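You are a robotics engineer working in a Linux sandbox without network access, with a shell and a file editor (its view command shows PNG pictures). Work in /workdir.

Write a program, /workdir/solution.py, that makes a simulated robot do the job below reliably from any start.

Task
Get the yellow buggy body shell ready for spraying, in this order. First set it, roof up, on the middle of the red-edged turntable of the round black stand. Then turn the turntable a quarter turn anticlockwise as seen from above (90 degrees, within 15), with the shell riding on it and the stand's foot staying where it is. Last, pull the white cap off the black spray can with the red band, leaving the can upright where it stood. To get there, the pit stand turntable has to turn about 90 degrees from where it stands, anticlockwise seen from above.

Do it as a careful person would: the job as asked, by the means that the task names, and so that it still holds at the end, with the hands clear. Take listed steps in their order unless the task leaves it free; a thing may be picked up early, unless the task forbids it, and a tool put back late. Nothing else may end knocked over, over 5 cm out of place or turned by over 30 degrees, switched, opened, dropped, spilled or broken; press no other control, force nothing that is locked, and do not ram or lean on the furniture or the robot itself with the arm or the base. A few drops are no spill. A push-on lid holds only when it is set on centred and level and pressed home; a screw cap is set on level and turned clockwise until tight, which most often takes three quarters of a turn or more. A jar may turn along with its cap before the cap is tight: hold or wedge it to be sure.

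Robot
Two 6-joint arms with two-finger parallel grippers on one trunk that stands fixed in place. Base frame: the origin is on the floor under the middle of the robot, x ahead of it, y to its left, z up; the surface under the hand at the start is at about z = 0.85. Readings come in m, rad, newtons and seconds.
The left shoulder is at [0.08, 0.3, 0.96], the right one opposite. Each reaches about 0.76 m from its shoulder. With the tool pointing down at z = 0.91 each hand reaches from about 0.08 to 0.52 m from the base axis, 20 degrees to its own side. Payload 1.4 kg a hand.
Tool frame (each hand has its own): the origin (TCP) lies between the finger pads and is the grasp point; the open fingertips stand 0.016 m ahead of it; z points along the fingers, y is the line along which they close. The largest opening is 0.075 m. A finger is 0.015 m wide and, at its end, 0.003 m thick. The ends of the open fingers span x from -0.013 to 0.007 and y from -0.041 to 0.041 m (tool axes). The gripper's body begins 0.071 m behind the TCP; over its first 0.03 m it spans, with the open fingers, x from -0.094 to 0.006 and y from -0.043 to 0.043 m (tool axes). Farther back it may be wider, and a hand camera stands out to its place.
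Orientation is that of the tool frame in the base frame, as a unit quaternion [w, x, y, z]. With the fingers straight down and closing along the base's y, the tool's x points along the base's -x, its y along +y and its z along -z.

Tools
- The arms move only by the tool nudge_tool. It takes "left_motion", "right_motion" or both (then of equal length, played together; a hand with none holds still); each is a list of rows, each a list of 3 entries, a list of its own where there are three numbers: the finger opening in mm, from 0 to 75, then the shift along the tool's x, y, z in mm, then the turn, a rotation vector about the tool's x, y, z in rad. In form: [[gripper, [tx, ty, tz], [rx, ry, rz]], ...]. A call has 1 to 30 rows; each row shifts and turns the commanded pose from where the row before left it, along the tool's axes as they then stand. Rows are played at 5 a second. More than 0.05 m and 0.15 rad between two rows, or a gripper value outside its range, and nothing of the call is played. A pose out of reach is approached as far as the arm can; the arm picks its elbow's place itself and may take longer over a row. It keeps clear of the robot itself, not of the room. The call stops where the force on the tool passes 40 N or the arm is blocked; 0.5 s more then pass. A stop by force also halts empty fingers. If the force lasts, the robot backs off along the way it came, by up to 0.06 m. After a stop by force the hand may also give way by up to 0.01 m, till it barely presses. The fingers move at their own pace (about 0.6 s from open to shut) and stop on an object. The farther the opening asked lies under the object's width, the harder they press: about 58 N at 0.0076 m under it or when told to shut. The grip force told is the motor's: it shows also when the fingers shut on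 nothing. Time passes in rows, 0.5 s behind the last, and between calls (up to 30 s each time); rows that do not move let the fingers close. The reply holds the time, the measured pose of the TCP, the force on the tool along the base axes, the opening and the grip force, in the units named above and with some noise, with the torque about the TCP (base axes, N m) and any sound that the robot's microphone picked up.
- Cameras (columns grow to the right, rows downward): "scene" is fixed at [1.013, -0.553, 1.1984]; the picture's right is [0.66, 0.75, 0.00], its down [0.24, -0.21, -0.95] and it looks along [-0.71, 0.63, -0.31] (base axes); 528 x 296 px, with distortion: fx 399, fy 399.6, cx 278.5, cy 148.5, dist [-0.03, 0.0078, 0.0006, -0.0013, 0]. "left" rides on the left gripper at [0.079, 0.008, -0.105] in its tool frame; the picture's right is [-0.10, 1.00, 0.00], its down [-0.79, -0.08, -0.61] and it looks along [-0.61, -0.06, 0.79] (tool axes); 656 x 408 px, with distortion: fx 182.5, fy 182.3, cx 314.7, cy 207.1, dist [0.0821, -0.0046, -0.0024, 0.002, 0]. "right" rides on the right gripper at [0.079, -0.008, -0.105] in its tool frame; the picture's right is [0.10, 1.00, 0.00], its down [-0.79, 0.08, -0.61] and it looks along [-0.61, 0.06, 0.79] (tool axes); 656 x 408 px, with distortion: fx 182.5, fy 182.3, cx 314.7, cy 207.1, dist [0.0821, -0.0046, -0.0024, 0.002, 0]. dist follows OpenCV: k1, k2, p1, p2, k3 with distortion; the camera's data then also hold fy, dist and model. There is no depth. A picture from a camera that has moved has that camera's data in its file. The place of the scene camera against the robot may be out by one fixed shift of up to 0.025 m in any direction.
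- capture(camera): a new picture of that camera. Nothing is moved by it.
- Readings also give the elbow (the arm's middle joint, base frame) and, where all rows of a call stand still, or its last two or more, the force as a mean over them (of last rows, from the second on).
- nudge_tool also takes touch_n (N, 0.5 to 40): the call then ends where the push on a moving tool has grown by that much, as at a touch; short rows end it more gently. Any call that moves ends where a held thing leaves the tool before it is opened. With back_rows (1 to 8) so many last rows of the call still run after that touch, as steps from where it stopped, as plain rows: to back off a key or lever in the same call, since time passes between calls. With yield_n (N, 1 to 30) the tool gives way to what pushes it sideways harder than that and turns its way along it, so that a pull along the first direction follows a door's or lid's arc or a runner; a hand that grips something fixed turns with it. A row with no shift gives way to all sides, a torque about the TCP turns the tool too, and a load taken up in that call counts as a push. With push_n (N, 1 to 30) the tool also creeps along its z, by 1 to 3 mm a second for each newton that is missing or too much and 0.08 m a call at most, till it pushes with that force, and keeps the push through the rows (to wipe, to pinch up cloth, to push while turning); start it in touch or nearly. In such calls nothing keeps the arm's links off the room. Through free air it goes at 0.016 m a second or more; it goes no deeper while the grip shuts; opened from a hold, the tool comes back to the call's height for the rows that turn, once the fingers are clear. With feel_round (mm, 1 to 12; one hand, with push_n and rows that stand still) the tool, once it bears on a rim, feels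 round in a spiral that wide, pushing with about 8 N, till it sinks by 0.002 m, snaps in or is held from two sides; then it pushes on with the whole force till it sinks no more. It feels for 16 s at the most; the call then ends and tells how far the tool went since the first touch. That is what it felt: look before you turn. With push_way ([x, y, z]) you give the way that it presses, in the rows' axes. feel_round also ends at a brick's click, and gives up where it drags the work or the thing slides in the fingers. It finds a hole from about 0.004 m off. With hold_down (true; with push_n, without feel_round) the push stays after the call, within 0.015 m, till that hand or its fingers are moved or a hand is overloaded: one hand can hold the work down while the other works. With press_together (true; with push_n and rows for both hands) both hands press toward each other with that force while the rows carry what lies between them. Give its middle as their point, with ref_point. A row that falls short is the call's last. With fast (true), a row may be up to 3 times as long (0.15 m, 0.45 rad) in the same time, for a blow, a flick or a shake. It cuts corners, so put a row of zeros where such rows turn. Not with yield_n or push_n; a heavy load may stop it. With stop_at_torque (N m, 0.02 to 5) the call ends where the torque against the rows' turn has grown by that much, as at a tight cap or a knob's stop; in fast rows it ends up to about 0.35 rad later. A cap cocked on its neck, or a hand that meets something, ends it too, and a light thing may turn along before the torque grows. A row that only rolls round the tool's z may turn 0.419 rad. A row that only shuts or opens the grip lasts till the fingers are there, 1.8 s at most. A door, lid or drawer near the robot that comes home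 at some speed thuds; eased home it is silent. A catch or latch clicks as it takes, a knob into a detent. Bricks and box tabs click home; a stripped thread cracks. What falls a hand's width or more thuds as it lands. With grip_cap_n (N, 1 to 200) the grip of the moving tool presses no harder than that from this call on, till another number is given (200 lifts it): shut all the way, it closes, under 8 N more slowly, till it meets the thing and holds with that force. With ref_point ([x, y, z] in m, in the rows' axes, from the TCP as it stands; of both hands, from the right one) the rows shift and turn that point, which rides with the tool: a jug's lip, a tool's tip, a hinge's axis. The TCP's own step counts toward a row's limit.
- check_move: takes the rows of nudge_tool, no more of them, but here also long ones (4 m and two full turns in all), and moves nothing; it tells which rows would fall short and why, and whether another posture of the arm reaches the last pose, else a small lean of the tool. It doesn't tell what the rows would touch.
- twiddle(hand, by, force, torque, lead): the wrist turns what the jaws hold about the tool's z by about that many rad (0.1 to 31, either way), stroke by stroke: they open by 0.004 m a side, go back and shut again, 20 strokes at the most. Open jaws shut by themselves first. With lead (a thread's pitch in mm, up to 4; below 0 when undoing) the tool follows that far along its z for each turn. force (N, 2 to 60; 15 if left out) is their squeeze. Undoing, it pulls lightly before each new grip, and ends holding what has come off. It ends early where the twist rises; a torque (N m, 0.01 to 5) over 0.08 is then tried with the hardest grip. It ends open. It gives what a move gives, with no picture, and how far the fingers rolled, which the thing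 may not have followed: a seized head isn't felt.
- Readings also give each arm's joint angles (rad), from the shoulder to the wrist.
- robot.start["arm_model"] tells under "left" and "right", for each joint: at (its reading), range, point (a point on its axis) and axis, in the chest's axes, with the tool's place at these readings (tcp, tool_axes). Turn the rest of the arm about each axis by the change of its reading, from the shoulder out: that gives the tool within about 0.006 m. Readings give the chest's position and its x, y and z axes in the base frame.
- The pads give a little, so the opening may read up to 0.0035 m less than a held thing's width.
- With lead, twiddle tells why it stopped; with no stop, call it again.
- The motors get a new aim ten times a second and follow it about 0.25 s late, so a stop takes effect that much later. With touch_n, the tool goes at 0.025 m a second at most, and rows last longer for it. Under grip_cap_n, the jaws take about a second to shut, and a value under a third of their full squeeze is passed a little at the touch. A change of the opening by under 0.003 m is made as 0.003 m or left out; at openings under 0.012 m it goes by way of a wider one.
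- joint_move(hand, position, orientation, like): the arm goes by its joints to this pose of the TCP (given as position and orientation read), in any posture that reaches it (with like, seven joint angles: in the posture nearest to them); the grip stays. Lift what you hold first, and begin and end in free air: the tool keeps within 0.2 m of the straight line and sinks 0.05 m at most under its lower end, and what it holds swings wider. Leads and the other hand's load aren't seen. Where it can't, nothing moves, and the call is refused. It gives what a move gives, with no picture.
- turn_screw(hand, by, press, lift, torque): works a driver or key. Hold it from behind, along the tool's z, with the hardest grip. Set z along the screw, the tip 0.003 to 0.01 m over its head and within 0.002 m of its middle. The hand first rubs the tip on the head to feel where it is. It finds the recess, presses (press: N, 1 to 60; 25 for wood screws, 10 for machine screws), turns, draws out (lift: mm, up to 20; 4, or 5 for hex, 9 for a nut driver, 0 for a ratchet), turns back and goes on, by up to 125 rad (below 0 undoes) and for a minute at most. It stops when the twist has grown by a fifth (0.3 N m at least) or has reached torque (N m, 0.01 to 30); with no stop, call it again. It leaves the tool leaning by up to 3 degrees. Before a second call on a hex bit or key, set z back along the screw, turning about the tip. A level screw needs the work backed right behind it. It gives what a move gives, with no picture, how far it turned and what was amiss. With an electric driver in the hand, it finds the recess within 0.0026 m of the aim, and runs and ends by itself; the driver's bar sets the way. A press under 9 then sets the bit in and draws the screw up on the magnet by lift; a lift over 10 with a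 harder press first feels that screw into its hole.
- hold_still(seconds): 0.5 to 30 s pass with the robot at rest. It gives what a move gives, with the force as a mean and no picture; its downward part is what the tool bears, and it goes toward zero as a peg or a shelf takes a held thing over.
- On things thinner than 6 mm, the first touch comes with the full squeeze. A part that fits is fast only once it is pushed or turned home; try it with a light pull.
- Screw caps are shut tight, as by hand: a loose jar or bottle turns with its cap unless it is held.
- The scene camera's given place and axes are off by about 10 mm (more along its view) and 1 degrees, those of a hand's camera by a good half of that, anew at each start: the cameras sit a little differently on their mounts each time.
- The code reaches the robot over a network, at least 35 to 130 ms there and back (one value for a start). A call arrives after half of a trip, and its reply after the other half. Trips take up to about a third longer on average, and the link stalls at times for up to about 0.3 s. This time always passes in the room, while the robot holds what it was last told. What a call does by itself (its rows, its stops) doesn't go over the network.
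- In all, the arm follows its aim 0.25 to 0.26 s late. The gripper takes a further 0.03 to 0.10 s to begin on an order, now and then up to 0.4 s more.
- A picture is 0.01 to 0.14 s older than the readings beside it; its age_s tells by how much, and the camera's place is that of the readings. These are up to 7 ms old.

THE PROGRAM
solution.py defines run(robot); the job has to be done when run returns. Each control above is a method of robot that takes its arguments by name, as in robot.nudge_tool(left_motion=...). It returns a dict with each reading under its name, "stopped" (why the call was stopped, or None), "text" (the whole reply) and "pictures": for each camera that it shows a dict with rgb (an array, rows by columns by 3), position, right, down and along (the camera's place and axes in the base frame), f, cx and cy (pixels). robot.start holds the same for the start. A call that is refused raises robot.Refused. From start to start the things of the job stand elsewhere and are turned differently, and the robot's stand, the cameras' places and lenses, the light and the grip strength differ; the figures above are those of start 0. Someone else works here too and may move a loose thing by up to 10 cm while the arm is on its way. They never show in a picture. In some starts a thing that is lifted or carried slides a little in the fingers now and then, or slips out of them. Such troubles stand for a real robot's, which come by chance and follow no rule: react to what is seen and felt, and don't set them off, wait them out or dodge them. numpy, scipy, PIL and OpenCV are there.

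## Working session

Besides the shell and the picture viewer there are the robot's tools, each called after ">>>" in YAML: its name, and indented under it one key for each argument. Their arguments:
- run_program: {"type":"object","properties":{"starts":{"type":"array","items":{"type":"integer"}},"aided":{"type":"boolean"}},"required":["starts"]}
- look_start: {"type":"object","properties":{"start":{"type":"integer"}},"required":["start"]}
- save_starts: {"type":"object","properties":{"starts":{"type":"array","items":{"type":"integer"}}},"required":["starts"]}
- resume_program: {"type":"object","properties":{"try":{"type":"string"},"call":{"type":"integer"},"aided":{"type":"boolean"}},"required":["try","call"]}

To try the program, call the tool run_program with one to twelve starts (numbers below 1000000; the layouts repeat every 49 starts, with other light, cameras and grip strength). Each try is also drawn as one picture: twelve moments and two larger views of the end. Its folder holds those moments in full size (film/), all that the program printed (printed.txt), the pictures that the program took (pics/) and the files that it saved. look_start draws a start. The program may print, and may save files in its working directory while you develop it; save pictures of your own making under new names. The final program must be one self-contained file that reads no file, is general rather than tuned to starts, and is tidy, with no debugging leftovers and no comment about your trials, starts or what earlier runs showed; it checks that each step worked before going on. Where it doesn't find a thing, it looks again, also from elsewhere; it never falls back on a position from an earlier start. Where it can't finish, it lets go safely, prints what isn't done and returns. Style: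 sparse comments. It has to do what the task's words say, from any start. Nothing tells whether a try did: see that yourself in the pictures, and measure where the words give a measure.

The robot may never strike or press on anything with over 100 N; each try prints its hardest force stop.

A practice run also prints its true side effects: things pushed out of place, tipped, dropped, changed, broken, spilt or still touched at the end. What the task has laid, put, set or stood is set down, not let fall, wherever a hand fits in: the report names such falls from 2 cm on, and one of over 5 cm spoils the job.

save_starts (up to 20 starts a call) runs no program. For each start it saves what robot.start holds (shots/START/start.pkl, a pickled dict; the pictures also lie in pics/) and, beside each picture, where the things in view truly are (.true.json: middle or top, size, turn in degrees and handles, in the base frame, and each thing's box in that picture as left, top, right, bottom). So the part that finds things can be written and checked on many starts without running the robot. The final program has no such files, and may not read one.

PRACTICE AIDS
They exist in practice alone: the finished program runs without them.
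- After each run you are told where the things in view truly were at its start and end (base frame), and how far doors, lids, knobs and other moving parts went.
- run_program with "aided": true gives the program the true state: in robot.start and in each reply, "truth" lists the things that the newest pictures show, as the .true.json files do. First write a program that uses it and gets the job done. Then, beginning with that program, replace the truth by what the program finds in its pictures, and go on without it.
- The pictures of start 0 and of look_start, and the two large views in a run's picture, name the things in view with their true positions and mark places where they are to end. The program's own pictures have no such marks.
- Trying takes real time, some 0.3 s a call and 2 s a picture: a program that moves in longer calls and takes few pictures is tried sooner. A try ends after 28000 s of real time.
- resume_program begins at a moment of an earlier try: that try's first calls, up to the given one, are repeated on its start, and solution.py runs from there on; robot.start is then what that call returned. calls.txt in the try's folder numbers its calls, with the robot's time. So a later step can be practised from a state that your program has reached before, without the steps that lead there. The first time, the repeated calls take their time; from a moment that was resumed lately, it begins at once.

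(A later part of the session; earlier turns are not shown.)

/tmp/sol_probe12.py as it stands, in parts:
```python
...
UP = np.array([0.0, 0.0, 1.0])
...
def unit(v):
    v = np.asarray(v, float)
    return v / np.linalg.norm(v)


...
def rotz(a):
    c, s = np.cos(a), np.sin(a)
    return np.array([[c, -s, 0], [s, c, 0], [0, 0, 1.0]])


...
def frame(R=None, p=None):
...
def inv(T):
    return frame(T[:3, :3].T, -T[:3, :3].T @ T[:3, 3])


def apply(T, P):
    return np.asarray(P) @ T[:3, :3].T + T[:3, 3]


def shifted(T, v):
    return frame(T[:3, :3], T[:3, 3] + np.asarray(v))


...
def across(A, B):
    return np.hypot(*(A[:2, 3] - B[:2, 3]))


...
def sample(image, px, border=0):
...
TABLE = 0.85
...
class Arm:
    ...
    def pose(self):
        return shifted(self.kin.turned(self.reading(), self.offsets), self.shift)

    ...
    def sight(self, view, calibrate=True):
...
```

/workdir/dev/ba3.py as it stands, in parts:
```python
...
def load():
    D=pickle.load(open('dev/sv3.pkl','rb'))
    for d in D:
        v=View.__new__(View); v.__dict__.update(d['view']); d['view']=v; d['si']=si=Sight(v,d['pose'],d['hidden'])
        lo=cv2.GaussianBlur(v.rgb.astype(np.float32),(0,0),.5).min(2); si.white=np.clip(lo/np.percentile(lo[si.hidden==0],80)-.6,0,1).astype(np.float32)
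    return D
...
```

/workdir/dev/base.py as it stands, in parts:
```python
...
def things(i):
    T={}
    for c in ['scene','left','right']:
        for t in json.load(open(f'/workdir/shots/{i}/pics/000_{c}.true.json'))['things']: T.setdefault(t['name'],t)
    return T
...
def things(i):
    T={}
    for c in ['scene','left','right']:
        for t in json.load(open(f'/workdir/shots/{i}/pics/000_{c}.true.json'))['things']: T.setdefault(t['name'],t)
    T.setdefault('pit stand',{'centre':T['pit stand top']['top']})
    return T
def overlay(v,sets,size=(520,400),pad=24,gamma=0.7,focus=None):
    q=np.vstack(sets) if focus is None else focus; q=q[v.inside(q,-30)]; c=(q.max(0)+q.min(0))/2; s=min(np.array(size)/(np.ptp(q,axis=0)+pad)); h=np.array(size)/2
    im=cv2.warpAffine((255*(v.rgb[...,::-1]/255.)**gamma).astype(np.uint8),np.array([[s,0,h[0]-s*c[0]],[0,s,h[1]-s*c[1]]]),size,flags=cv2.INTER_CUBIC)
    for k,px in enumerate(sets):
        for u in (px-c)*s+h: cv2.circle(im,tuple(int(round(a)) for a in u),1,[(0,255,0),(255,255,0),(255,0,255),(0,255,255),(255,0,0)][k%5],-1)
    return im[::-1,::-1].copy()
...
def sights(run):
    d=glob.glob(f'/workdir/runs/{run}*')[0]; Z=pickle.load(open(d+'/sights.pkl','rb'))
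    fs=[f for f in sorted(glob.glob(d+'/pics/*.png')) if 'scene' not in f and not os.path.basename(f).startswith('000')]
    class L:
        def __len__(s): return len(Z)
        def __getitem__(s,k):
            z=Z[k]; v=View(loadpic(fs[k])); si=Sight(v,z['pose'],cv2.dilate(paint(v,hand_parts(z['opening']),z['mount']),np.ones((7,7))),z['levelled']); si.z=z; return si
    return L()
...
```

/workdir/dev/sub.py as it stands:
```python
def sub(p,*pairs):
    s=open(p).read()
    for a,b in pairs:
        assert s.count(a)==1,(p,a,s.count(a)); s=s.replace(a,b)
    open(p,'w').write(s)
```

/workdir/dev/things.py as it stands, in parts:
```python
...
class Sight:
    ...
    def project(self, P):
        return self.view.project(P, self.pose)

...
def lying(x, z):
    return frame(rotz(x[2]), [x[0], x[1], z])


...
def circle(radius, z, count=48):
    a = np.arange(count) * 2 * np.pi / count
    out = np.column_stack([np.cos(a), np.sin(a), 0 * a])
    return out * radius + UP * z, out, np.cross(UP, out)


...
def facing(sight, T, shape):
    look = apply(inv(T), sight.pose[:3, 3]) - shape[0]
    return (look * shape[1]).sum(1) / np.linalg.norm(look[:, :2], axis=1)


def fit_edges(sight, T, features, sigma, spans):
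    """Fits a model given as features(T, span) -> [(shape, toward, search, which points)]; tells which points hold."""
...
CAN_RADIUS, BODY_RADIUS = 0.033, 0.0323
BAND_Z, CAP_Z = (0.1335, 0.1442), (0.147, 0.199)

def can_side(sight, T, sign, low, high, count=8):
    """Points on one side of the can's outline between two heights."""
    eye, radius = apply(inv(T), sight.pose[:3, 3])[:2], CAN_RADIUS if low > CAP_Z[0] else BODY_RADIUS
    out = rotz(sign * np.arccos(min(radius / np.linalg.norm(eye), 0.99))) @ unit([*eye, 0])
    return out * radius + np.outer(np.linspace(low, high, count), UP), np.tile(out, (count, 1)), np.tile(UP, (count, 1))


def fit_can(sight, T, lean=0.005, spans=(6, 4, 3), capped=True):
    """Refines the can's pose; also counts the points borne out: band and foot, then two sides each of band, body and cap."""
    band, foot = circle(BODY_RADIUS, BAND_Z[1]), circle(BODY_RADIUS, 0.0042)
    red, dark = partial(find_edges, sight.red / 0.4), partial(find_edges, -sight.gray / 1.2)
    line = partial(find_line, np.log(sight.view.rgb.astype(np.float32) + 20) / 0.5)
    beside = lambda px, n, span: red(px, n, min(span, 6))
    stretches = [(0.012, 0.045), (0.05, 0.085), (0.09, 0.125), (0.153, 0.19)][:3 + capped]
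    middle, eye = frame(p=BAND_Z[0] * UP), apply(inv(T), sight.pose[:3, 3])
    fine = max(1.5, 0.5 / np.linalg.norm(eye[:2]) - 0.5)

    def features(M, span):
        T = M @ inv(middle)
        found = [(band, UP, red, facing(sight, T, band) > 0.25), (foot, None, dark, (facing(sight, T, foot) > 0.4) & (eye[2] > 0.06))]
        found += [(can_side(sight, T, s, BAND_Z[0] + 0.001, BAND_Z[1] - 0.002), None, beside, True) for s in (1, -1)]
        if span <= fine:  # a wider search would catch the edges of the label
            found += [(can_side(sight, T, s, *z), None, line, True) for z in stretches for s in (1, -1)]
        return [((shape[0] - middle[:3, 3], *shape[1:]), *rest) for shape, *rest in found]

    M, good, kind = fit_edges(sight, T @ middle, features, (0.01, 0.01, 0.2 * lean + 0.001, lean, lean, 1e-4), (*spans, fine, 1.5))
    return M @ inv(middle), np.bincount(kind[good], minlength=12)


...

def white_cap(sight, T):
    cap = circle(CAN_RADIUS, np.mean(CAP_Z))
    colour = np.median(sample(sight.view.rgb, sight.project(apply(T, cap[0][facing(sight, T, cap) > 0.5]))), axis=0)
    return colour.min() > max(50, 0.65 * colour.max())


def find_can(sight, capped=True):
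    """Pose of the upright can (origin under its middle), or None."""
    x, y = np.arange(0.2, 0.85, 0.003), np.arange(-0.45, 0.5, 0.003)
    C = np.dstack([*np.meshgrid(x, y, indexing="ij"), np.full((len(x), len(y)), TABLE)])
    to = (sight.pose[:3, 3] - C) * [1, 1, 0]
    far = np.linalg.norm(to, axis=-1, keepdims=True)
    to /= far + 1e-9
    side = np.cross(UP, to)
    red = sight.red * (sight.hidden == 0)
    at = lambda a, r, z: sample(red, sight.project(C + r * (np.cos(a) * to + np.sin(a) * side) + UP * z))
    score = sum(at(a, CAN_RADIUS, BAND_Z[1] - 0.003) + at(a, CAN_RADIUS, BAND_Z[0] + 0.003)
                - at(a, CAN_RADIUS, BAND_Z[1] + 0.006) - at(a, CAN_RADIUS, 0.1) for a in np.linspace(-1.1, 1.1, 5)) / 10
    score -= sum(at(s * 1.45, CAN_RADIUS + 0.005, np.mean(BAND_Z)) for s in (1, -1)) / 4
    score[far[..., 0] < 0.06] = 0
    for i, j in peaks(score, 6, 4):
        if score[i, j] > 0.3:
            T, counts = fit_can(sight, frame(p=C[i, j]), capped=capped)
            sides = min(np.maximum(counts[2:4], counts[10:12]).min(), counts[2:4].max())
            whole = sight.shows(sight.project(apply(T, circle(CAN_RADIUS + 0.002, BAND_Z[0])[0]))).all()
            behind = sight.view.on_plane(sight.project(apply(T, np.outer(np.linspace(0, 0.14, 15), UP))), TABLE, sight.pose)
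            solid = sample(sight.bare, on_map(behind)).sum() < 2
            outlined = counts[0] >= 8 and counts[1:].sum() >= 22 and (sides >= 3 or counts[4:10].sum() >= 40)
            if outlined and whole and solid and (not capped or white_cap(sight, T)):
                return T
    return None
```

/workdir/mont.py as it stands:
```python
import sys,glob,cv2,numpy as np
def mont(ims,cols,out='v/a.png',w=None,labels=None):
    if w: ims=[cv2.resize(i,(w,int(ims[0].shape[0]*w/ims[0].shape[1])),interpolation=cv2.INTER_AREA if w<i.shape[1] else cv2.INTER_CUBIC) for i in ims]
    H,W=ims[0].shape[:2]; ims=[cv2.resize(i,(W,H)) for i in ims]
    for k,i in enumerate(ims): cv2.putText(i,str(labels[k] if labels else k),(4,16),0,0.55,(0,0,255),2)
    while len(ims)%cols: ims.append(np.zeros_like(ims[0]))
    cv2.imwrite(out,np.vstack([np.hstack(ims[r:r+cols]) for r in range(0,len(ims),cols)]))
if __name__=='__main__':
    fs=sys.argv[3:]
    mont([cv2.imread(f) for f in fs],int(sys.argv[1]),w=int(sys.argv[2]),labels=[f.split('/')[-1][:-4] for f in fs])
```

View /workdir/v/a.png

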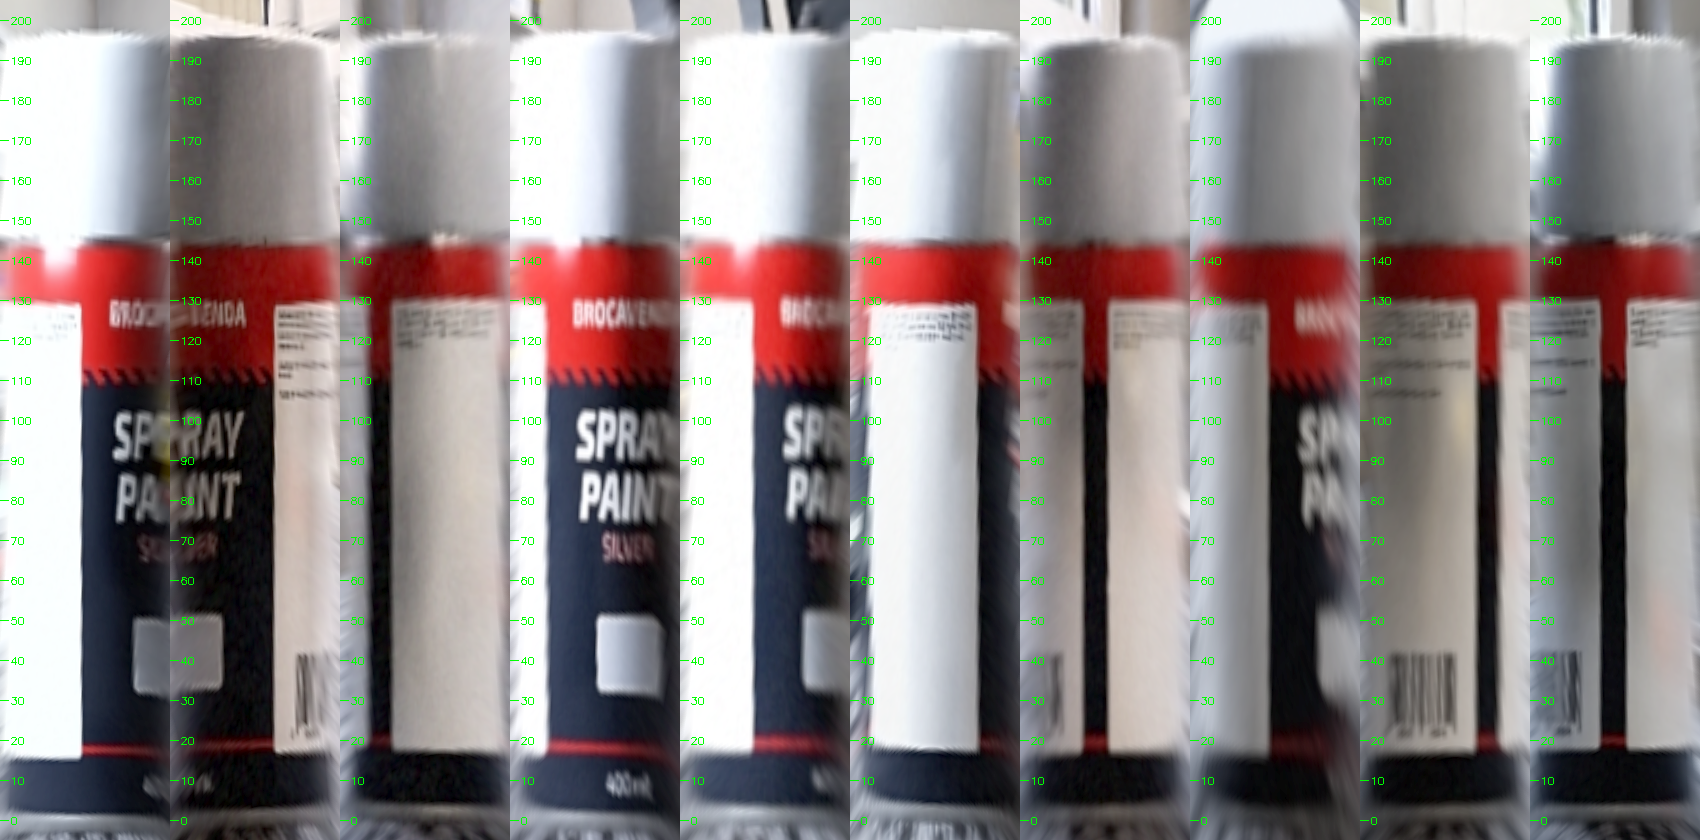

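```bash
cd /workdir; export OMP_NUM_THREADS=1; cp dev/things.py dev/things_c14.py; cp dev/job.py dev/job_c14.py; cp dev/plan.py dev/plan_c14.py; cat > dev/newcan.py <<'E'
SKIRT_Z = 0.0168
def fit_can2(sight, T, lean=0.005, spans=(6, 4, 3), capped=True):
    band, skirt, foot = (circle(BODY_RADIUS, z) for z in (BAND_Z[1], SKIRT_Z, 0.0042))
    bright = np.log(sight.view.rgb.astype(np.float32) + 20) / 0.5
    red, dark, printed = (partial(find_edges, image) for image in (sight.red / 0.4, -sight.gray / 1.2, bright[..., 0] / 1.2))
    line = partial(find_line, bright)
    beside = lambda px, n, span: red(px, n, min(span, 6))
    stretches = [(0.012, 0.045), (0.05, 0.085), (0.09, 0.125), (0.153, 0.19)][:3 + capped]
    middle, eye = frame(p=BAND_Z[0] * UP), apply(inv(T), sight.pose[:3, 3])
    fine = max(1.5, 0.5 / np.linalg.norm(eye[:2]) - 0.5)

    def features(M, span):
        T = M @ inv(middle)
        front = facing(sight, T, band)
        found = [(band, UP, red, front > 0.25), (skirt, -UP, printed, front > 0.4), (foot, None, dark, (front > 0.4) & (eye[2] > 0.06))]
        found += [(can_side(sight, T, s, BAND_Z[0] + 0.001, BAND_Z[1] - 0.002), None, beside, True) for s in (1, -1)]
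        if span <= fine:  # a wider search would catch the edges of the label
            found += [(can_side(sight, T, s, *z), None, line, True) for z in stretches for s in (1, -1)]
        return [((shape[0] - middle[:3, 3], *shape[1:]), *rest) for shape, *rest in found]

    M, good, kind = fit_edges(sight, T @ middle, features, (0.01, 0.01, 0.2 * lean + 0.001, lean, lean, 1e-4), (*spans, fine, 1.5))
    return M @ inv(middle), np.bincount(kind[good], minlength=13)

def cap_clean(sight, T):
    """redness just below and above the band's top"""
    ring = circle(BODY_RADIUS, 0); P = ring[0][facing(sight, T, ring) > 0.4]
    at = lambda zs: np.mean([sample(sight.red, sight.project(apply(T, P + UP * z))).mean() for z in zs])
    return at((0.134, 0.138, 0.141)), at((0.149, 0.153, 0.158))
E
cat > dev/t2.py <<'E'
exec(open('dev/base.py').read()); exec(open('dev/newcan.py').read())
items=pickle.load(open('dev/canitems.pkl','rb'))
part=int(sys.argv[1]); out=[]; Z={}
t0=time.time()
for n,(run,k,side,kind,c,prior,capped) in enumerate([a for a in items if a[3]=='track']):
    if n%2!=part: continue
    if run not in Z: Z={run:sights(run)}
    try: si=Z[run][k]
    except Exception as e: continue
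    C=lying([*c[:2],0],TABLE); to=unit((C-si.pose)[:3,3]*[1,1,0]); sd=np.cross(UP,to)
    fits=[(a,b,*fit_can2(si,shifted(C,a*to+b*sd),0.02,(14,9,6,4,3,3),capped)) for a in (0,-.012,.012,-.024,.024) for b in (0,-.006,.006,-.012,.012)]
    fits=[(*f,cap_clean(si,f[2])) for f in fits]
    out.append((run,k,side,C,to,fits,si.z.get('truth',{}).get('red spray paint can')))
pickle.dump(out,open(f'dev/canfits{part}.pkl','wb')); print(len(out),time.time()-t0)
E
python3 dev/t2.py 0 & python3 dev/t2.py 1; wait
cat > dev/t3.py <<'E'
exec(open('dev/base.py').read())
out=sum((pickle.load(open(f'dev/canfits{p}.pkl','rb')) for p in (0,1)),[])
sc=lambda f:(lambda c:c.sum()+min(c[3::2].sum(),c[4::2].sum())+c[0]+2*c[1])(f[3])+60*(f[4][0]-f[4][1])
for run,k,side,C,to,fits,tr in sorted(out,key=lambda o:o[:2]):
    b=max(fits,key=sc)
    h=.112 if side=='left' else .181
    off=lambda b:(lambda d:(d[:2]@to[:2],d@np.cross(UP,to)))(apply(b[2],UP*h)-C[:3,3])
    dd,ds=off(b)
    if abs(dd)>.006 or abs(ds)>.002:
        o=min(fits,key=lambda f:abs(off(f)[0])-sc(f)*1e-4)
        print(run,k,side,f'{dd*1000:.1f} {ds*1000:.1f}',b[3],np.round(b[4],2),f'z {1000*(b[2][2,3]-TABLE):.0f} | near {off(o)[0]*1000:.1f}',o[3],np.round(o[4],2),f'z {1000*(o[2][2,3]-TABLE):.0f}')
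E
python3 dev/t3.py
```

```text
138 113.54962205886841
138 113.40279841423035
023_start18 9 left -7.8 -1.9 [11 12  0  6  0  0  8  0  8  0  0  0  0] [0.55 0.  ] z -4 | near -7.8 [11 12  0  6  0  0  8  0  8  0  0  0  0] [0.55 0.  ] z -4
023_start18 120 left -12.5 2.3 [13 15  0  1  0  8  8  8  8  8  0  8  8] [0.63 0.  ] z -0 | near 0.8 [ 0 15  0  8  0  8  8  8  8  8  0  8  0] [0.09 0.52] z -2
024_start19 6 left -9.4 1.8 [13 15  0  8  8  8  8  8  8  8  8  8  8] [0.66 0.01] z -5 | near 0.4 [11  0  0  8  5  8  8  8  8  8  8  8  0] [0.61 0.01] z 1
027_start113 25 left -6.5 1.1 [12 15  0  8  8  8  7  8  8  8  0  8  0] [0.62 0.  ] z -2 | near 0.3 [ 5 16  0  8  0  8  7  8  8  8  8  8  0] [0.57 0.11] z -2
027_start113 26 left -6.7 1.3 [11 16  0  8  8  8  8  8  0  8  0  8  0] [0.59 0.  ] z -1 | near -6.7 [11 16  0  8  8  8  8  8  0  8  0  8  0] [0.59 0.  ] z -1
027_start113 31 left -6.0 1.1 [12 15  0  8  8  8  0  8  0  8  0  8  0] [0.62 0.  ] z -0 | near -6.0 [12 15  0  8  8  8  0  8  0  8  0  8  0] [0.62 0.  ] z -0
035_start113 14 right 6.1 0.9 [18  0  0  8  8  0  0  4  5  8  8  8  8] [1. 0.] z 3 | near -0.0 [18  0  0  8  8  0  0  3  4  8  8  8  8] [1. 0.] z 3
036_start111 26 left 42.1 7.5 [8 0 0 8 8 8 8 8 8 8 8 0 0] [0.78 0.59] z -0 | near 0.4 [11  0  0  7  0  8  7  0  8  0  0  0  0] [0.6 0. ] z -1
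038_start105 17 right 9.4 1.4 [17  0  0  3  8  0  0  3  5  8  8  8  8] [1. 0.] z 3 | near -0.0 [17  0  0  8  8  0  0  3  4  8  8  0  8] [1. 0.] z 2
038_start111 13 left 19.7 -3.6 [11  3  0  8  0  7  0  8  0  8  8  8  0] [0.86 0.59] z -5 | near -7.4 [11  1  0  8  2  7  0  8  0  8  0  0  0] [0.55 0.  ] z -1
038_start140 16 right 32.6 5.8 [18  0  0  0  8  0  0  5  6  8  8  0  8] [1. 0.] z 4 | near 1.0 [17  0  0  8  8  0  0  3  4  0  8  0  8] [1. 0.] z 3
042_start1013 22 left -9.1 -1.7 [9 0 0 8 8 7 6 8 8 8 8 8 0] [0.5  0.01] z -4 | near -2.1 [7 1 0 8 0 0 7 0 0 0 8 8 0] [0.47 0.  ] z 0
042_start1013 23 left -8.0 -1.9 [9 5 0 8 8 0 7 8 8 8 8 8 0] [0.49 0.  ] z -4 | near -1.4 [8 4 0 2 8 8 8 3 8 8 8 8 0] [0.51 0.01] z 1
042_start1049 13 right 12.4 1.9 [17  0  0  7  8  0  0  5  6  0  8  0  8] [1. 0.] z 4 | near -0.1 [15  0  0  0  8  0  0  3  5  8  8  0  8] [0.98 0.  ] z 1
060_start2012 26 right 6.1 1.0 [18  0  0  8  8  0  0  0  0  8  0  8  8] [1. 0.] z 4 | near 0.5 [17  0  0  8  8  0  0  2  0  8  0  0  8] [1. 0.] z 3
060_start2017 20 left 6.2 -0.9 [14  4  0  8  7  0  0  8  8  8  8  8  0] [0.69 0.  ] z -0 | near -0.6 [14  4  0  8  8  0  6  8  0  8  8  8  0] [0.71 0.  ] z -5
067_start2023 20 left -26.6 -4.0 [12 13  0  6  7  8  0  8  8  8  8  8  0] [0.64 0.02] z -0 | near -0.9 [ 8 15  0  4  8  8  8  8  0  8  8  8  0] [0.72 0.57] z -3
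067_start2023 21 left -23.0 -3.9 [13 13  0  6  8  8  8  8  8  8  8  8  0] [0.65 0.  ] z -0 | near 0.0 [ 7 15  0  5  8  8  8  8  8  8  0  8  0] [0.73 0.63] z -3
067_start2024 38 left -8.3 1.5 [10 15  0  8  8  8  8  8  8  8  0  8  0] [0.57 0.01] z -1 | near 0.5 [ 4 15  0  8  0  8  8  8  8  8  8  8  0] [0.5 0.2] z -3
067_start2024 39 left -7.7 1.5 [10 16  0  8  8  8  8  8  8  8  0  8  0] [0.56 0.01] z -1 | near 0.8 [ 2 16  0  8  0  8  8  8  8  8  0  8  0] [0.51 0.18] z -2
```

```bash
cd /workdir; export OMP_NUM_THREADS=1; python3 - <<'E'
import re
s=open('dev/things.py').read()
i=s.index('def fit_can('); j=s.index('def white_cap(')
new='''def fit_can(sight, T, lean, spans, capped):
    """Refines the can's pose; also counts the points borne out on band, skirt and foot, and on each side from band to cap."""
    band, skirt, foot = (circle(BODY_RADIUS, z) for z in (BAND_Z[1], SKIRT_Z, 0.0042))
    red, dark, printed = (partial(find_edges, image) for image in (sight.red / 0.4, -sight.gray / 1.2, sight.bright[..., 0] / 0.6))
    line = partial(find_line, sight.bright / 0.5)
    beside = lambda px, n, span: red(px, n, min(span, 6))
    stretches = [(0.012, 0.045), (0.05, 0.085), (0.09, 0.125), (0.153, 0.19)][:3 + capped]
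    middle, eye = frame(p=BAND_Z[0] * UP), apply(inv(T), sight.pose[:3, 3])
    fine = max(1.5, 0.5 / np.linalg.norm(eye[:2]) - 0.5)

    def features(M, span):
        T = M @ inv(middle)
        front = facing(sight, T, band)
        found = [(band, UP, red, front > 0.25), (skirt, -UP, printed, front > 0.4), (foot, None, dark, (front > 0.4) & (eye[2] > 0.06))]
        found += [(can_side(sight, T, s, BAND_Z[0] + 0.001, BAND_Z[1] - 0.002), None, beside, True) for s in (1, -1)]
        if span <= fine:  # a wider search would catch the edges of the label
            found += [(can_side(sight, T, s, *z), None, line, True) for z in stretches for s in (1, -1)]
        return [((shape[0] - middle[:3, 3], *shape[1:]), *rest) for shape, *rest in found]

    M, good, kind = fit_edges(sight, T @ middle, features, (0.01, 0.01, 0.2 * lean + 0.001, lean, lean, 1e-4), (*spans, fine, 1.5))
    counts = np.bincount(kind[good], minlength=13)
    return M @ inv(middle), counts[:3], counts[3:].reshape(5, 2)


def can_face(sight, T, image, z):
    """What the picture shows of the near side of the can at this height."""
    ring = circle(CAN_RADIUS, z)
    return sample(image, sight.project(apply(T, ring[0][facing(sight, T, ring) > 0.5])))


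def best_can(sight, C, depths, offsets, *options):
    """The best of the fits that begin this much beyond and beside the pose C."""
    def merit(fit):
        T, rings, sides = fit
        red_above = can_face(sight, T, sight.red, CAP_Z[0] + 0.005).mean()
        return rings @ [2, 3, 2] + sides.sum() + sides.sum(0).min() - 100 * red_above - 600 * across(T, C)

    axes = rotz(np.arctan2(*(C - sight.pose)[1::-1, 3]))
    return max((fit_can(sight, shifted(C, axes @ step), *options) for step in product(depths, offsets, [0])), key=merit)


def track_can(sight, C, capped=True):
    """Pose of the can from close by, where glare may hide one side of its band; or None."""
    T, rings, sides = best_can(sight, C, (0, -0.015, 0.015), (0, -0.006, 0.006, -0.012, 0.012), 0.02, (14, 9, 6, 4, 3, 3), capped)
    return T if rings[0] >= 6 and sides.sum(0).min() >= 6 and rings.sum() + sides.sum() >= 32 else None


'''
s=s[:i]+new+s[j:]
s=s.replace('''    cap = circle(CAN_RADIUS, np.mean(CAP_Z))
    colour = np.median(sample(sight.view.rgb, sight.project(apply(T, cap[0][facing(sight, T, cap) > 0.5]))), axis=0)
''','''    colour = np.median(can_face(sight, T, sight.view.rgb, np.mean(CAP_Z)), axis=0)
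''')
s=s.replace('''            T, counts = fit_can(sight, frame(p=C[i, j]), capped=capped)
            sides = min(np.maximum(counts[2:4], counts[10:12]).min(), counts[2:4].max())
''','''            T, rings, sides = best_can(sight, frame(p=C[i, j]), far[i, j] * [0, -0.04, 0.04, -0.08], [0], 0.005, (6, 4, 3), capped)
            flanked = min(np.maximum(sides[0], sides[4]).min(), sides[0].max()) >= 3 or sides[1:4].sum() >= 40
''')
s=s.replace('''            outlined = counts[0] >= 8 and counts[1:].sum() >= 22 and (sides >= 3 or counts[4:10].sum() >= 40)
''','''            outlined = rings[0] >= 8 and rings[2] + sides.sum() >= 22 and flanked
''')
s=s.replace("BAND_Z, CAP_Z = (0.1335, 0.1442), (0.147, 0.199)","SKIRT_Z, BAND_Z, CAP_Z = 0.0168, (0.1335, 0.1442), (0.147, 0.199)")
open('dev/things.py','w').write(s)
E
sed -n 1,49p dev/things.py
```

```text
def colours(rgb):
    """How yellow and how red each pixel is, with the picture's colour cast taken out."""
    im = cv2.GaussianBlur(rgb.astype(np.float32), (0, 0), 0.5)
    light = im.mean(2)
    plain = (light > 40) & (light < 220) & (np.ptp(im, axis=2) < 0.3 * light)
    if plain.sum() > 2000:
        im = im / np.median(im[plain] / light[plain, None], axis=0).astype(np.float32)
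    r, g, b = im[..., 0], im[..., 1], im[..., 2]
    hue = (g - b) / np.maximum(r - b, 1)
    strength = (r - b) / (r + 15)
    yellow = np.clip(strength / 0.6, 0, 1) * np.clip((hue - 0.3) / 0.15, 0, 1) * np.clip((1.3 - hue) / 0.2, 0, 1)
    red = np.clip((r - np.maximum(g, b)) / (r + 15) / 0.5, 0, 1) * np.clip((0.42 - hue) / 0.15, 0, 1)
    return yellow.astype(np.float32), red.astype(np.float32)


class Sight:
    """A picture with the camera's best known pose, its colour maps and what the hand hides."""

    def __init__(self, view, pose, hidden=None, levelled=False):
        self.view, self.pose, self.levelled = view, pose, levelled
        self.yellow, self.red = colours(view.rgb)
        self.gray = np.log(view.rgb.astype(np.float32).mean(2) + 12)
        self.hidden = np.zeros(view.size[::-1], np.uint8) if hidden is None else hidden
        pale = cv2.GaussianBlur(view.rgb.astype(np.float32), (0, 0), 0.5).min(2)
        self.white = np.clip(pale / max(np.percentile(pale[self.hidden == 0], 80), 1) - 0.6, 0, 1).astype(np.float32)

    @cached_property
    def bare(self):
        """Map of the cells where the mat's check shows."""
        shown = sample(self.hidden, self.project(CELLS)) == 0
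        bare = weave(self.view, self.pose, CELLS, shown, 0.006)[1] > 0.8
        return cv2.morphologyEx(bare.astype(np.uint8), cv2.MORPH_OPEN, np.ones((7, 7)))

    def project(self, P):
        return self.view.project(P, self.pose)

    def cover(self, parts, T):
        self.hidden = self.hidden | cv2.dilate(paint(self.view, parts, inv(T) @ self.pose), np.ones((5, 5)))

    def shows(self, px, margin=3):
        return self.view.inside(px, margin) & (sample(self.hidden, px) == 0)

    def normals(self, P, outward):
        px = self.project(P)
        n = self.project(P + 0.001 * outward) - px
        return px, n / (np.linalg.norm(n, axis=-1, keepdims=True) + 1e-9)


# Shell, in mm: place along it (nose first), half width and height of the hull, the same of the spine and cabin.
```

```bash
cd /workdir; export OMP_NUM_THREADS=1; python3 - <<'E'
import sys; sys.path.insert(0,'dev')
from sub import sub
sub('dev/things.py',("""        self.gray = np.log(view.rgb.astype(np.float32).mean(2) + 12)
""","""        self.gray, self.bright = np.log(view.rgb.astype(np.float32).mean(2) + 12), np.log(view.rgb.astype(np.float32) + 20)
"""))
E
cat > dev/t2.py <<'E'
exec(open('dev/base.py').read())
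items=[a for a in pickle.load(open('dev/canitems.pkl','rb')) if a[0]>='035']
part=int(sys.argv[1]); out=[]; Z={}; t0=time.time(); rng=np.random.default_rng(part)
for n,(run,k,side,kind,c,prior,capped) in enumerate(items):
    if n%2!=part: continue
    if run not in Z: Z={run:sights(run)}
    try: si=Z[run][k]
    except Exception as e: continue
    if kind=='track':
        T=track_can(si,lying([*prior,0],TABLE),capped)
        if T is not None: T=frame(T[:3,:3],[*apply(T,UP*(.112 if side=='left' else .181))[:2],T[2,3]])
    else: T=find_can(si,capped)
    out.append((run,k,side,kind,c,T,si.pose[:3,3],capped,None if T is None else fit_can(si,T,.005,(3,),capped)[1]))
pickle.dump(out,open(f'dev/canfits{part}.pkl','wb')); print(len(out),time.time()-t0)
E
python3 dev/t2.py 0 & python3 dev/t2.py 1; wait
cat > dev/t3.py <<'E'
exec(open('dev/base.py').read())
out=sorted(sum((pickle.load(open(f'dev/canfits{p}.pkl','rb')) for p in (0,1)),[]),key=lambda o:o[:2])
for kk in ('track','find'):
  D=[]
  for run,k,side,kind,c,T,eye,capped,rings in out:
    if kind!=kk: continue
    far=np.linalg.norm((c-eye)[:2])
    if T is None: print(kind,run,k,side,'NONE',round(far,2),capped); continue
    to=unit((c-eye)*[1,1,0]); d=T[:3,3]-c; D.append((d[:2]@to[:2],far))
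    if abs(D[-1][0])>max(.007,.03*far): print(kind,run,k,side,f'far {far:.2f} dd {1000*D[-1][0]:.1f}',rings)
  D=np.array(D); print(len(D),np.percentile(D[:,0]*1000,[5,25,50,75,95]))
E
python3 dev/t3.py
```

```text
373 145.2863917350769
374 147.5228147506714
track 035_start108 17 right far 0.20 dd 7.0 [18  0  0]
track 035_start125 16 left NONE 0.19 True
track 036_start111 27 left NONE 0.18 False
track 038_start105 17 right far 0.20 dd 9.4 [17  0  0]
track 038_start111 13 left NONE 0.18 True
track 038_start111 14 left NONE 0.18 True
track 042_start1007 16 left NONE 0.19 True
track 042_start1013 16 left NONE 0.2 True
track 042_start1013 20 right far 0.20 dd 12.9 [18  0  0]
track 042_start1049 13 right far 0.19 dd 12.6 [17  0  0]
track 060_start2010 15 left NONE 0.18 True
track 067_start2023 20 left far 0.19 dd -26.8 [12 13  0]
track 067_start2023 21 left far 0.18 dd -22.9 [13 13  0]
track 067_start2024 38 left far 0.18 dd -8.4 [10 15  0]
track 067_start2024 39 left far 0.19 dd -7.7 [10 16  0]
track 067_start2027 21 right far 0.20 dd -11.7 [16  0  0]
180 [-4.9449 -0.8374 -0.0408  0.3489  3.1347]
find 035_start116 11 right far 0.27 dd -13.7 [18 16 16]
find 035_start120 20 right far 0.32 dd -22.5 [19 17 17]
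find 035_start120 21 right far 0.25 dd -13.1 [18 16 16]
find 036_start111 2 right NONE 0.44 True
find 036_start111 12 left far 0.26 dd -13.3 [19 15  9]
find 036_start111 16 left far 0.26 dd -10.2 [18 16  6]
find 036_start111 22 left far 0.26 dd -13.5 [19 16 11]
find 036_start139 23 right far 0.26 dd -18.7 [18 14 16]
find 038_start105 14 right far 0.22 dd 15.0 [18  0  3]
find 038_start105 21 right NONE 0.46 False
find 038_start107 11 right far 0.26 dd -10.1 [18 16 16]
find 038_start107 19 right far 0.46 dd -28.0 [19  8  8]
find 038_start111 2 right NONE 0.49 True
find 038_start111 12 left far 0.26 dd -10.6 [18 16  4]
find 038_start111 16 left far 0.26 dd -10.7 [18 16  4]
find 041_start2 1 right far 0.53 dd -91.1 [19 11 12]
find 042_start1007 11 right far 0.24 dd -12.8 [18 15 15]
find 042_start1013 17 right far 0.26 dd -12.9 [18 15 16]
find 042_start1019 26 right far 0.36 dd -23.9 [19 16 16]
find 042_start1037 17 left far 0.23 dd -9.7 [17 14 15]
find 042_start1067 15 left far 0.27 dd -8.6 [19 15 14]
find 043_start2 1 right far 0.53 dd -91.8 [19 15 15]
find 043_start23 2 right far 0.35 dd -33.4 [18 14 16]
find 046_start13 27 right NONE 0.49 True
find 060_start2013 2 right far 0.34 dd -33.6 [18 16 16]
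find 060_start2016 11 right far 0.29 dd -19.3 [19 14 16]
find 060_start2016 15 right far 0.21 dd 14.2 [18  9  7]
find 060_start2017 15 left far 0.24 dd -12.6 [16 16 16]
find 060_start2018 12 left far 0.27 dd -8.2 [18 15 16]
find 060_start2019 5 right far 0.48 dd 18.4 [19 17 17]
find 067_start2022 12 left far 0.20 dd -9.2 [17  8 15]
find 067_start2023 14 right far 0.33 dd -23.6 [18 16 16]
find 067_start2023 18 left far 0.34 dd -18.1 [17 16 16]
find 067_start2024 35 left far 0.24 dd -7.9 [18 13 16]
find 067_start2028 5 left far 0.31 dd -16.5 [17 17 17]
find 067_start2031 20 right far 0.31 dd -19.5 [19 17 17]
find 067_start2032 12 right far 0.35 dd -12.3 [18 12 11]
556 [-10.3474  -1.3775  -0.2705   0.3032   1.6798]
```

```bash
cd /workdir; export OMP_NUM_THREADS=1; cat > dev/t1.py <<'E'
exec(open('dev/base.py').read())
items={a[:2]:a for a in pickle.load(open('dev/canitems.pkl','rb'))}
ims=[];lab=[]
def sides(si,F):
    return [si.project(apply(F,np.vstack([can_side(si,F,s,0.0,0.145,24)[0] for s in (1,-1)]+[can_side(si,F,s,0.148,0.199,8)[0] for s in (1,-1)]+[(lambda b:b[0][facing(si,F,b)>0])(circle(BODY_RADIUS,z)) for z in (BAND_Z[1],SKIRT_Z,0.0042)])))]
for a in sys.argv[1:]:
    run,k=a.split(':'); run,k,side,kind,c,prior,capped=items[run,int(k)]
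    si=sights(run)[k]
    if kind=='track': F,r,s=best_can(si,lying([*prior,0],TABLE),(0, -0.015, 0.015), (0, -0.006, 0.006, -0.012, 0.012), 0.02, (14, 9, 6, 4, 3, 3), capped)
    else:
        F=find_can(si,capped)
        if F is None: F=best_can(si,frame(p=c),[0],[0],.005,(6,4,3),capped)[0]
        _,r,s=fit_can(si,F,.005,(3,),capped)
    print(a,F[:3,3],c,np.degrees(F[:2,2]).round(1),r,s.ravel(),can_face(si,F,si.red,CAP_Z[0]+.005).mean().round(2))
    ims.append(overlay(si.view,sides(si,F),size=(330,560),pad=50)); lab.append(a[9:])
mont(ims,6,labels=lab,w=330)
E
python3 dev/t1.py 035_start125:16 036_start111:27 038_start111:13 042_start1007:16 042_start1013:16 060_start2010:15 038_start105:14 060_start2016:15 036_start111:2 038_start105:21 042_start1013:20 067_start2027:21
```

```text
035_start125:16 [0.4164 0.2075 0.8472] [0.4165 0.2073 0.85  ] [-0.1  0. ] [5 5 0] [8 8 8 7 8 8 8 8 8 0] 0.0
036_start111:27 [0.5257 0.2715 0.8445] [0.5305 0.2687 0.85  ] [0.4 0.3] [9 4 0] [7 0 0 6 0 0 0 0 0 0] 0.0
038_start111:13 [0.5461 0.2715 0.8481] [0.5454 0.2715 0.85  ] [-0.4  0.1] [4 1 0] [8 7 7 6 8 8 8 8 0 0] 0.02
042_start1007:16 [0.4182 0.2111 0.8488] [0.4162 0.2112 0.85  ] [-1.3  0.5] [ 5 16  0] [8 8 8 8 8 8 8 8 8 0] 0.0
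042_start1013:16 [0.5988 0.2746 0.8473] [0.6068 0.2642 0.85  ] [-0.3 -0.2] [8 5 0] [8 0 8 0 8 0 8 0 0 0] 0.0
060_start2010:15 [0.5885 0.2003 0.8487] [0.5876 0.2009 0.85  ] [-0.9  1.4] [ 5 15  0] [8 8 8 7 8 8 8 8 8 8] 0.0
038_start105:14 [0.5458 0.2005 0.8535] [0.5353 0.1898 0.8515] [ 0.1 -0.2] [18  0  3] [8 3 8 8 8 8 8 8 8 8] 0.0
060_start2016:15 [0.5901 0.1324 0.8486] [0.5778 0.1248 0.8503] [-0.  0.] [18  9  7] [2 0 8 8 8 8 8 8 0 8] 0.0
036_start111:2 [0.5492 0.2644 0.8513] [0.5494 0.2675 0.8509] [-0.1  0.1] [16 16 16] [2 8 8 8 0 8 8 8 0 0] 0.0
038_start105:21 [0.6084 0.2416 0.8508] [0.6167 0.2566 0.8498] [0.1 0.1] [16 13 17] [1 8 8 0 8 0 8 0 0 0] 0.0
042_start1013:20 [0.5282 0.2272 0.8564] [0.5268 0.2141 0.85  ] [ 0.3 -0.1] [18  0  0] [1 8 0 0 6 7 8 8 8 8] 0.0
067_start2027:21 [0.4988 0.252  0.8505] [0.4974 0.2638 0.85  ] [-0.2  0. ] [16  0  0] [6 8 0 0 1 2 8 8 0 8] 0.0
```

View /workdir/v/a.png

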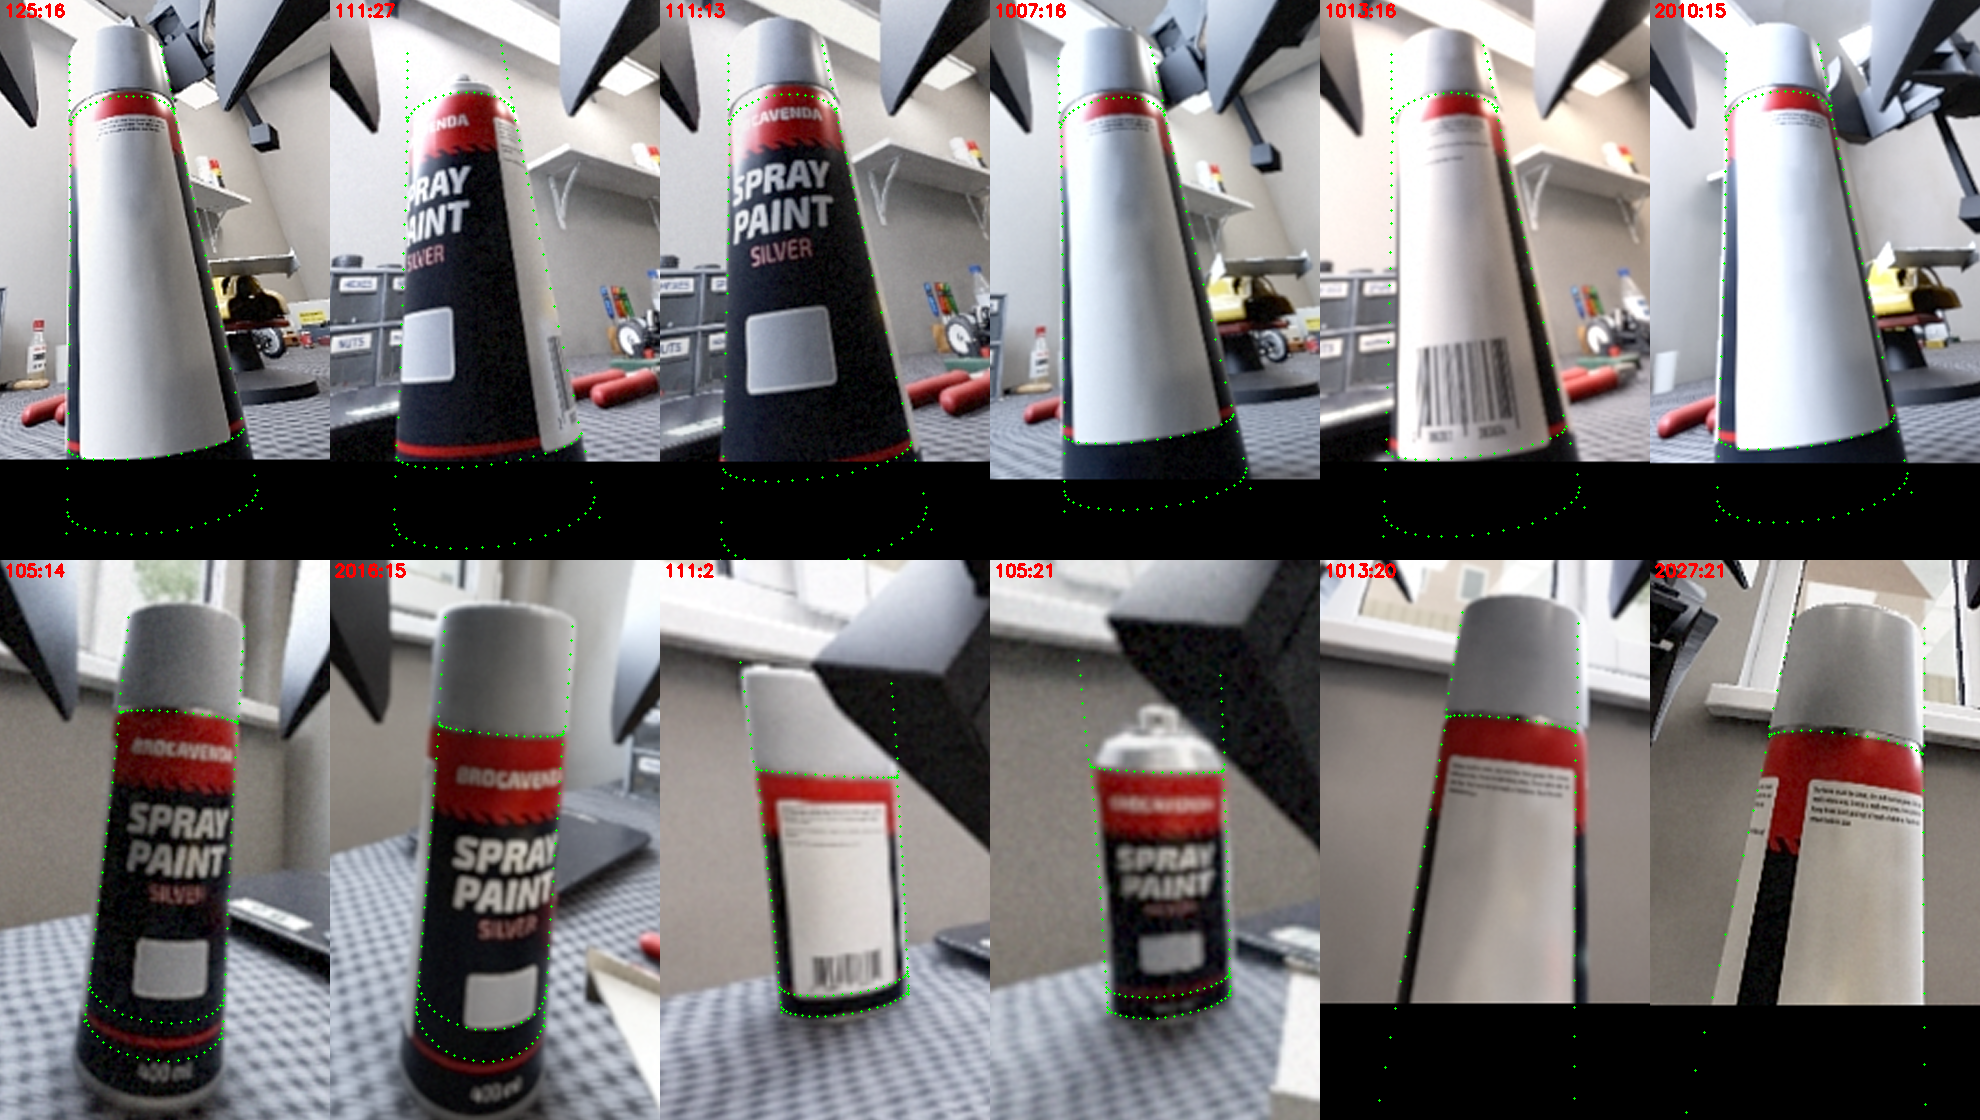

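```bash
cd /workdir; export OMP_NUM_THREADS=1; python3 - <<'E'
s=open('dev/things.py').read()
i=s.index('def best_can('); j=s.index('def white_cap(')
new='''def best_can(sight, C, steps, *options):
    """The best of the fits that begin by these steps beyond and beside the pose C."""
    def merit(fit):
        T, rings, sides = fit
        red_above = can_face(sight, T, sight.red, CAP_Z[0] + 0.005).mean()
        return rings @ [2, 3, 2] + sides.sum() + sides.sum(0).min() - 100 * red_above

    axes = rotz(np.arctan2(*(C - sight.pose)[1::-1, 3]))[:, :2]
    return max((fit_can(sight, shifted(C, axes @ step), *options) for step in steps), key=merit)


def track_can(sight, C, capped=True):
    """Pose of the can from close by, where glare may hide one side of it; or None."""
    T, rings, sides = best_can(sight, C, [(0, d) for d in (0, -0.006, 0.006, -0.012, 0.012)], 0.02, (14, 9, 6, 4, 3, 3), capped)
    return T if rings[0] >= 3 and sides.sum(0).min() + rings[1] >= 6 and rings.sum() + sides.sum() >= 32 else None


'''
s=s[:i]+new+s[j:]
s=s.replace("""            T, rings, sides = best_can(sight, frame(p=C[i, j]), far[i, j] * [0, -0.04, 0.04, -0.08], [0], 0.005, (6, 4, 3), capped)
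""","""            steps = np.outer([0, 0.04, -0.04, -0.08, -0.12, -0.16], [far[i, j, 0], 0])
            T, rings, sides = best_can(sight, frame(p=C[i, j]), steps, 0.005, (6, 4, 3), capped)
""")
open('dev/things.py','w').write(s)
E
cat > dev/t4.py <<'E'
exec(open('dev/base.py').read())
items=[a for a in pickle.load(open('dev/canitems.pkl','rb')) if a[0]>='035' and a[3]=='track']
part=int(sys.argv[1]); out=[]; Z={}
for n,(run,k,side,kind,c,prior,capped) in enumerate(items):
    if n%2!=part: continue
    if run not in Z: Z={run:sights(run)}
    si=Z[run][k]; h=.112 if side=='left' else .181
    C=lying([*c[:2],0],TABLE); ax=rotz(np.arctan2(*(C - si.pose)[1::-1, 3]))
    res=[]
    for a,b in ((0,0),(.008,.005),(-.008,-.005),(.008,-.005),(-.008,.005),(.015,0),(-.015,0)):
        T=track_can(si,shifted(C,ax@[a,b,0]),capped)
        res.append([np.nan]*2 if T is None else ((apply(T,UP*h)-c)@ax)[:2]*1000)
    out.append((run,k,side,np.array(res)))
pickle.dump(out,open(f'dev/cantr{part}.pkl','wb'))
E
python3 dev/t4.py 0 & python3 dev/t4.py 1; wait
cat > dev/t5.py <<'E'
exec(open('dev/base.py').read())
out=sorted(sum((pickle.load(open(f'dev/cantr{p}.pkl','rb')) for p in (0,1)),[]),key=lambda o:o[:2])
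for s in ('left','right'):
    R=np.array([o[3] for o in out if o[2]==s]); print(s,len(R),'none',np.isnan(R[...,0]).mean(0).round(2),'depth>8',(abs(R[...,0])>8).mean(0).round(2),'lat>2',(abs(R[...,1])>2).mean(0).round(2))
for run,k,side,r in out:
    if np.isnan(r[:5]).any() or (abs(r[:5,1])>2.5).any(): print(run,k,side,r[:,0].round(),r[:,1].round())
E
python3 dev/t5.py
```

```text
left 102 none [0.02 0.02 0.03 0.02 0.05 0.05 0.03] depth>8 [0.03 0.02 0.05 0.02 0.04 0.12 0.07] lat>2 [0.   0.   0.02 0.03 0.01 0.13 0.03]
right 85 none [0. 0. 0. 0. 0. 0. 0.] depth>8 [0.   0.02 0.   0.   0.01 0.04 0.  ] lat>2 [0.   0.01 0.   0.   0.01 0.02 0.  ]
036_start111 24 left [-6. -7. -7. -7. nan  0. -9.] [ 0. -1. -1. -1. nan  0.  1.]
036_start111 27 left [nan nan nan nan nan nan nan] [nan nan nan nan nan nan nan]
038_start111 13 left [nan  0. nan -0. nan 19. -1.] [nan  0. nan  0. nan -3.  0.]
038_start111 14 left [-7.  1. -7.  1. nan 20. nan] [ 1. -0.  1. -0. nan -3. nan]
042_start1013 16 left [ 0.  0. nan  0. nan  6. nan] [-0. -0. nan -0. nan -1. nan]
042_start1013 22 left [-9.  1. -9.  5. -9.  1. -9.] [-2.  0. -2. -6. -2.  0. -2.]
042_start1049 13 right [-0. 12. -2.  1.  8. 13. -3.] [-0.  2. -0. -0.  3.  2. -1.]
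060_start2010 15 left [-2. nan -2. nan -3. nan -3.] [ 0. nan  0. nan  0. nan  0.]
067_start2023 21 left [  0.   0. -23.   0.  -0.   0. -23.] [-0. -0. -4. -0. -0. -0. -4.]
067_start2027 23 left [-1. -0. -1. -1. -2. -1. -2.] [ 0.  0.  0. -4.  0. -4.  0.]
067_start2027 24 left [-1. -1. -2. -3. -2.  9. -3.] [-0. -0. -1. -4. -1. -3. -1.]
```

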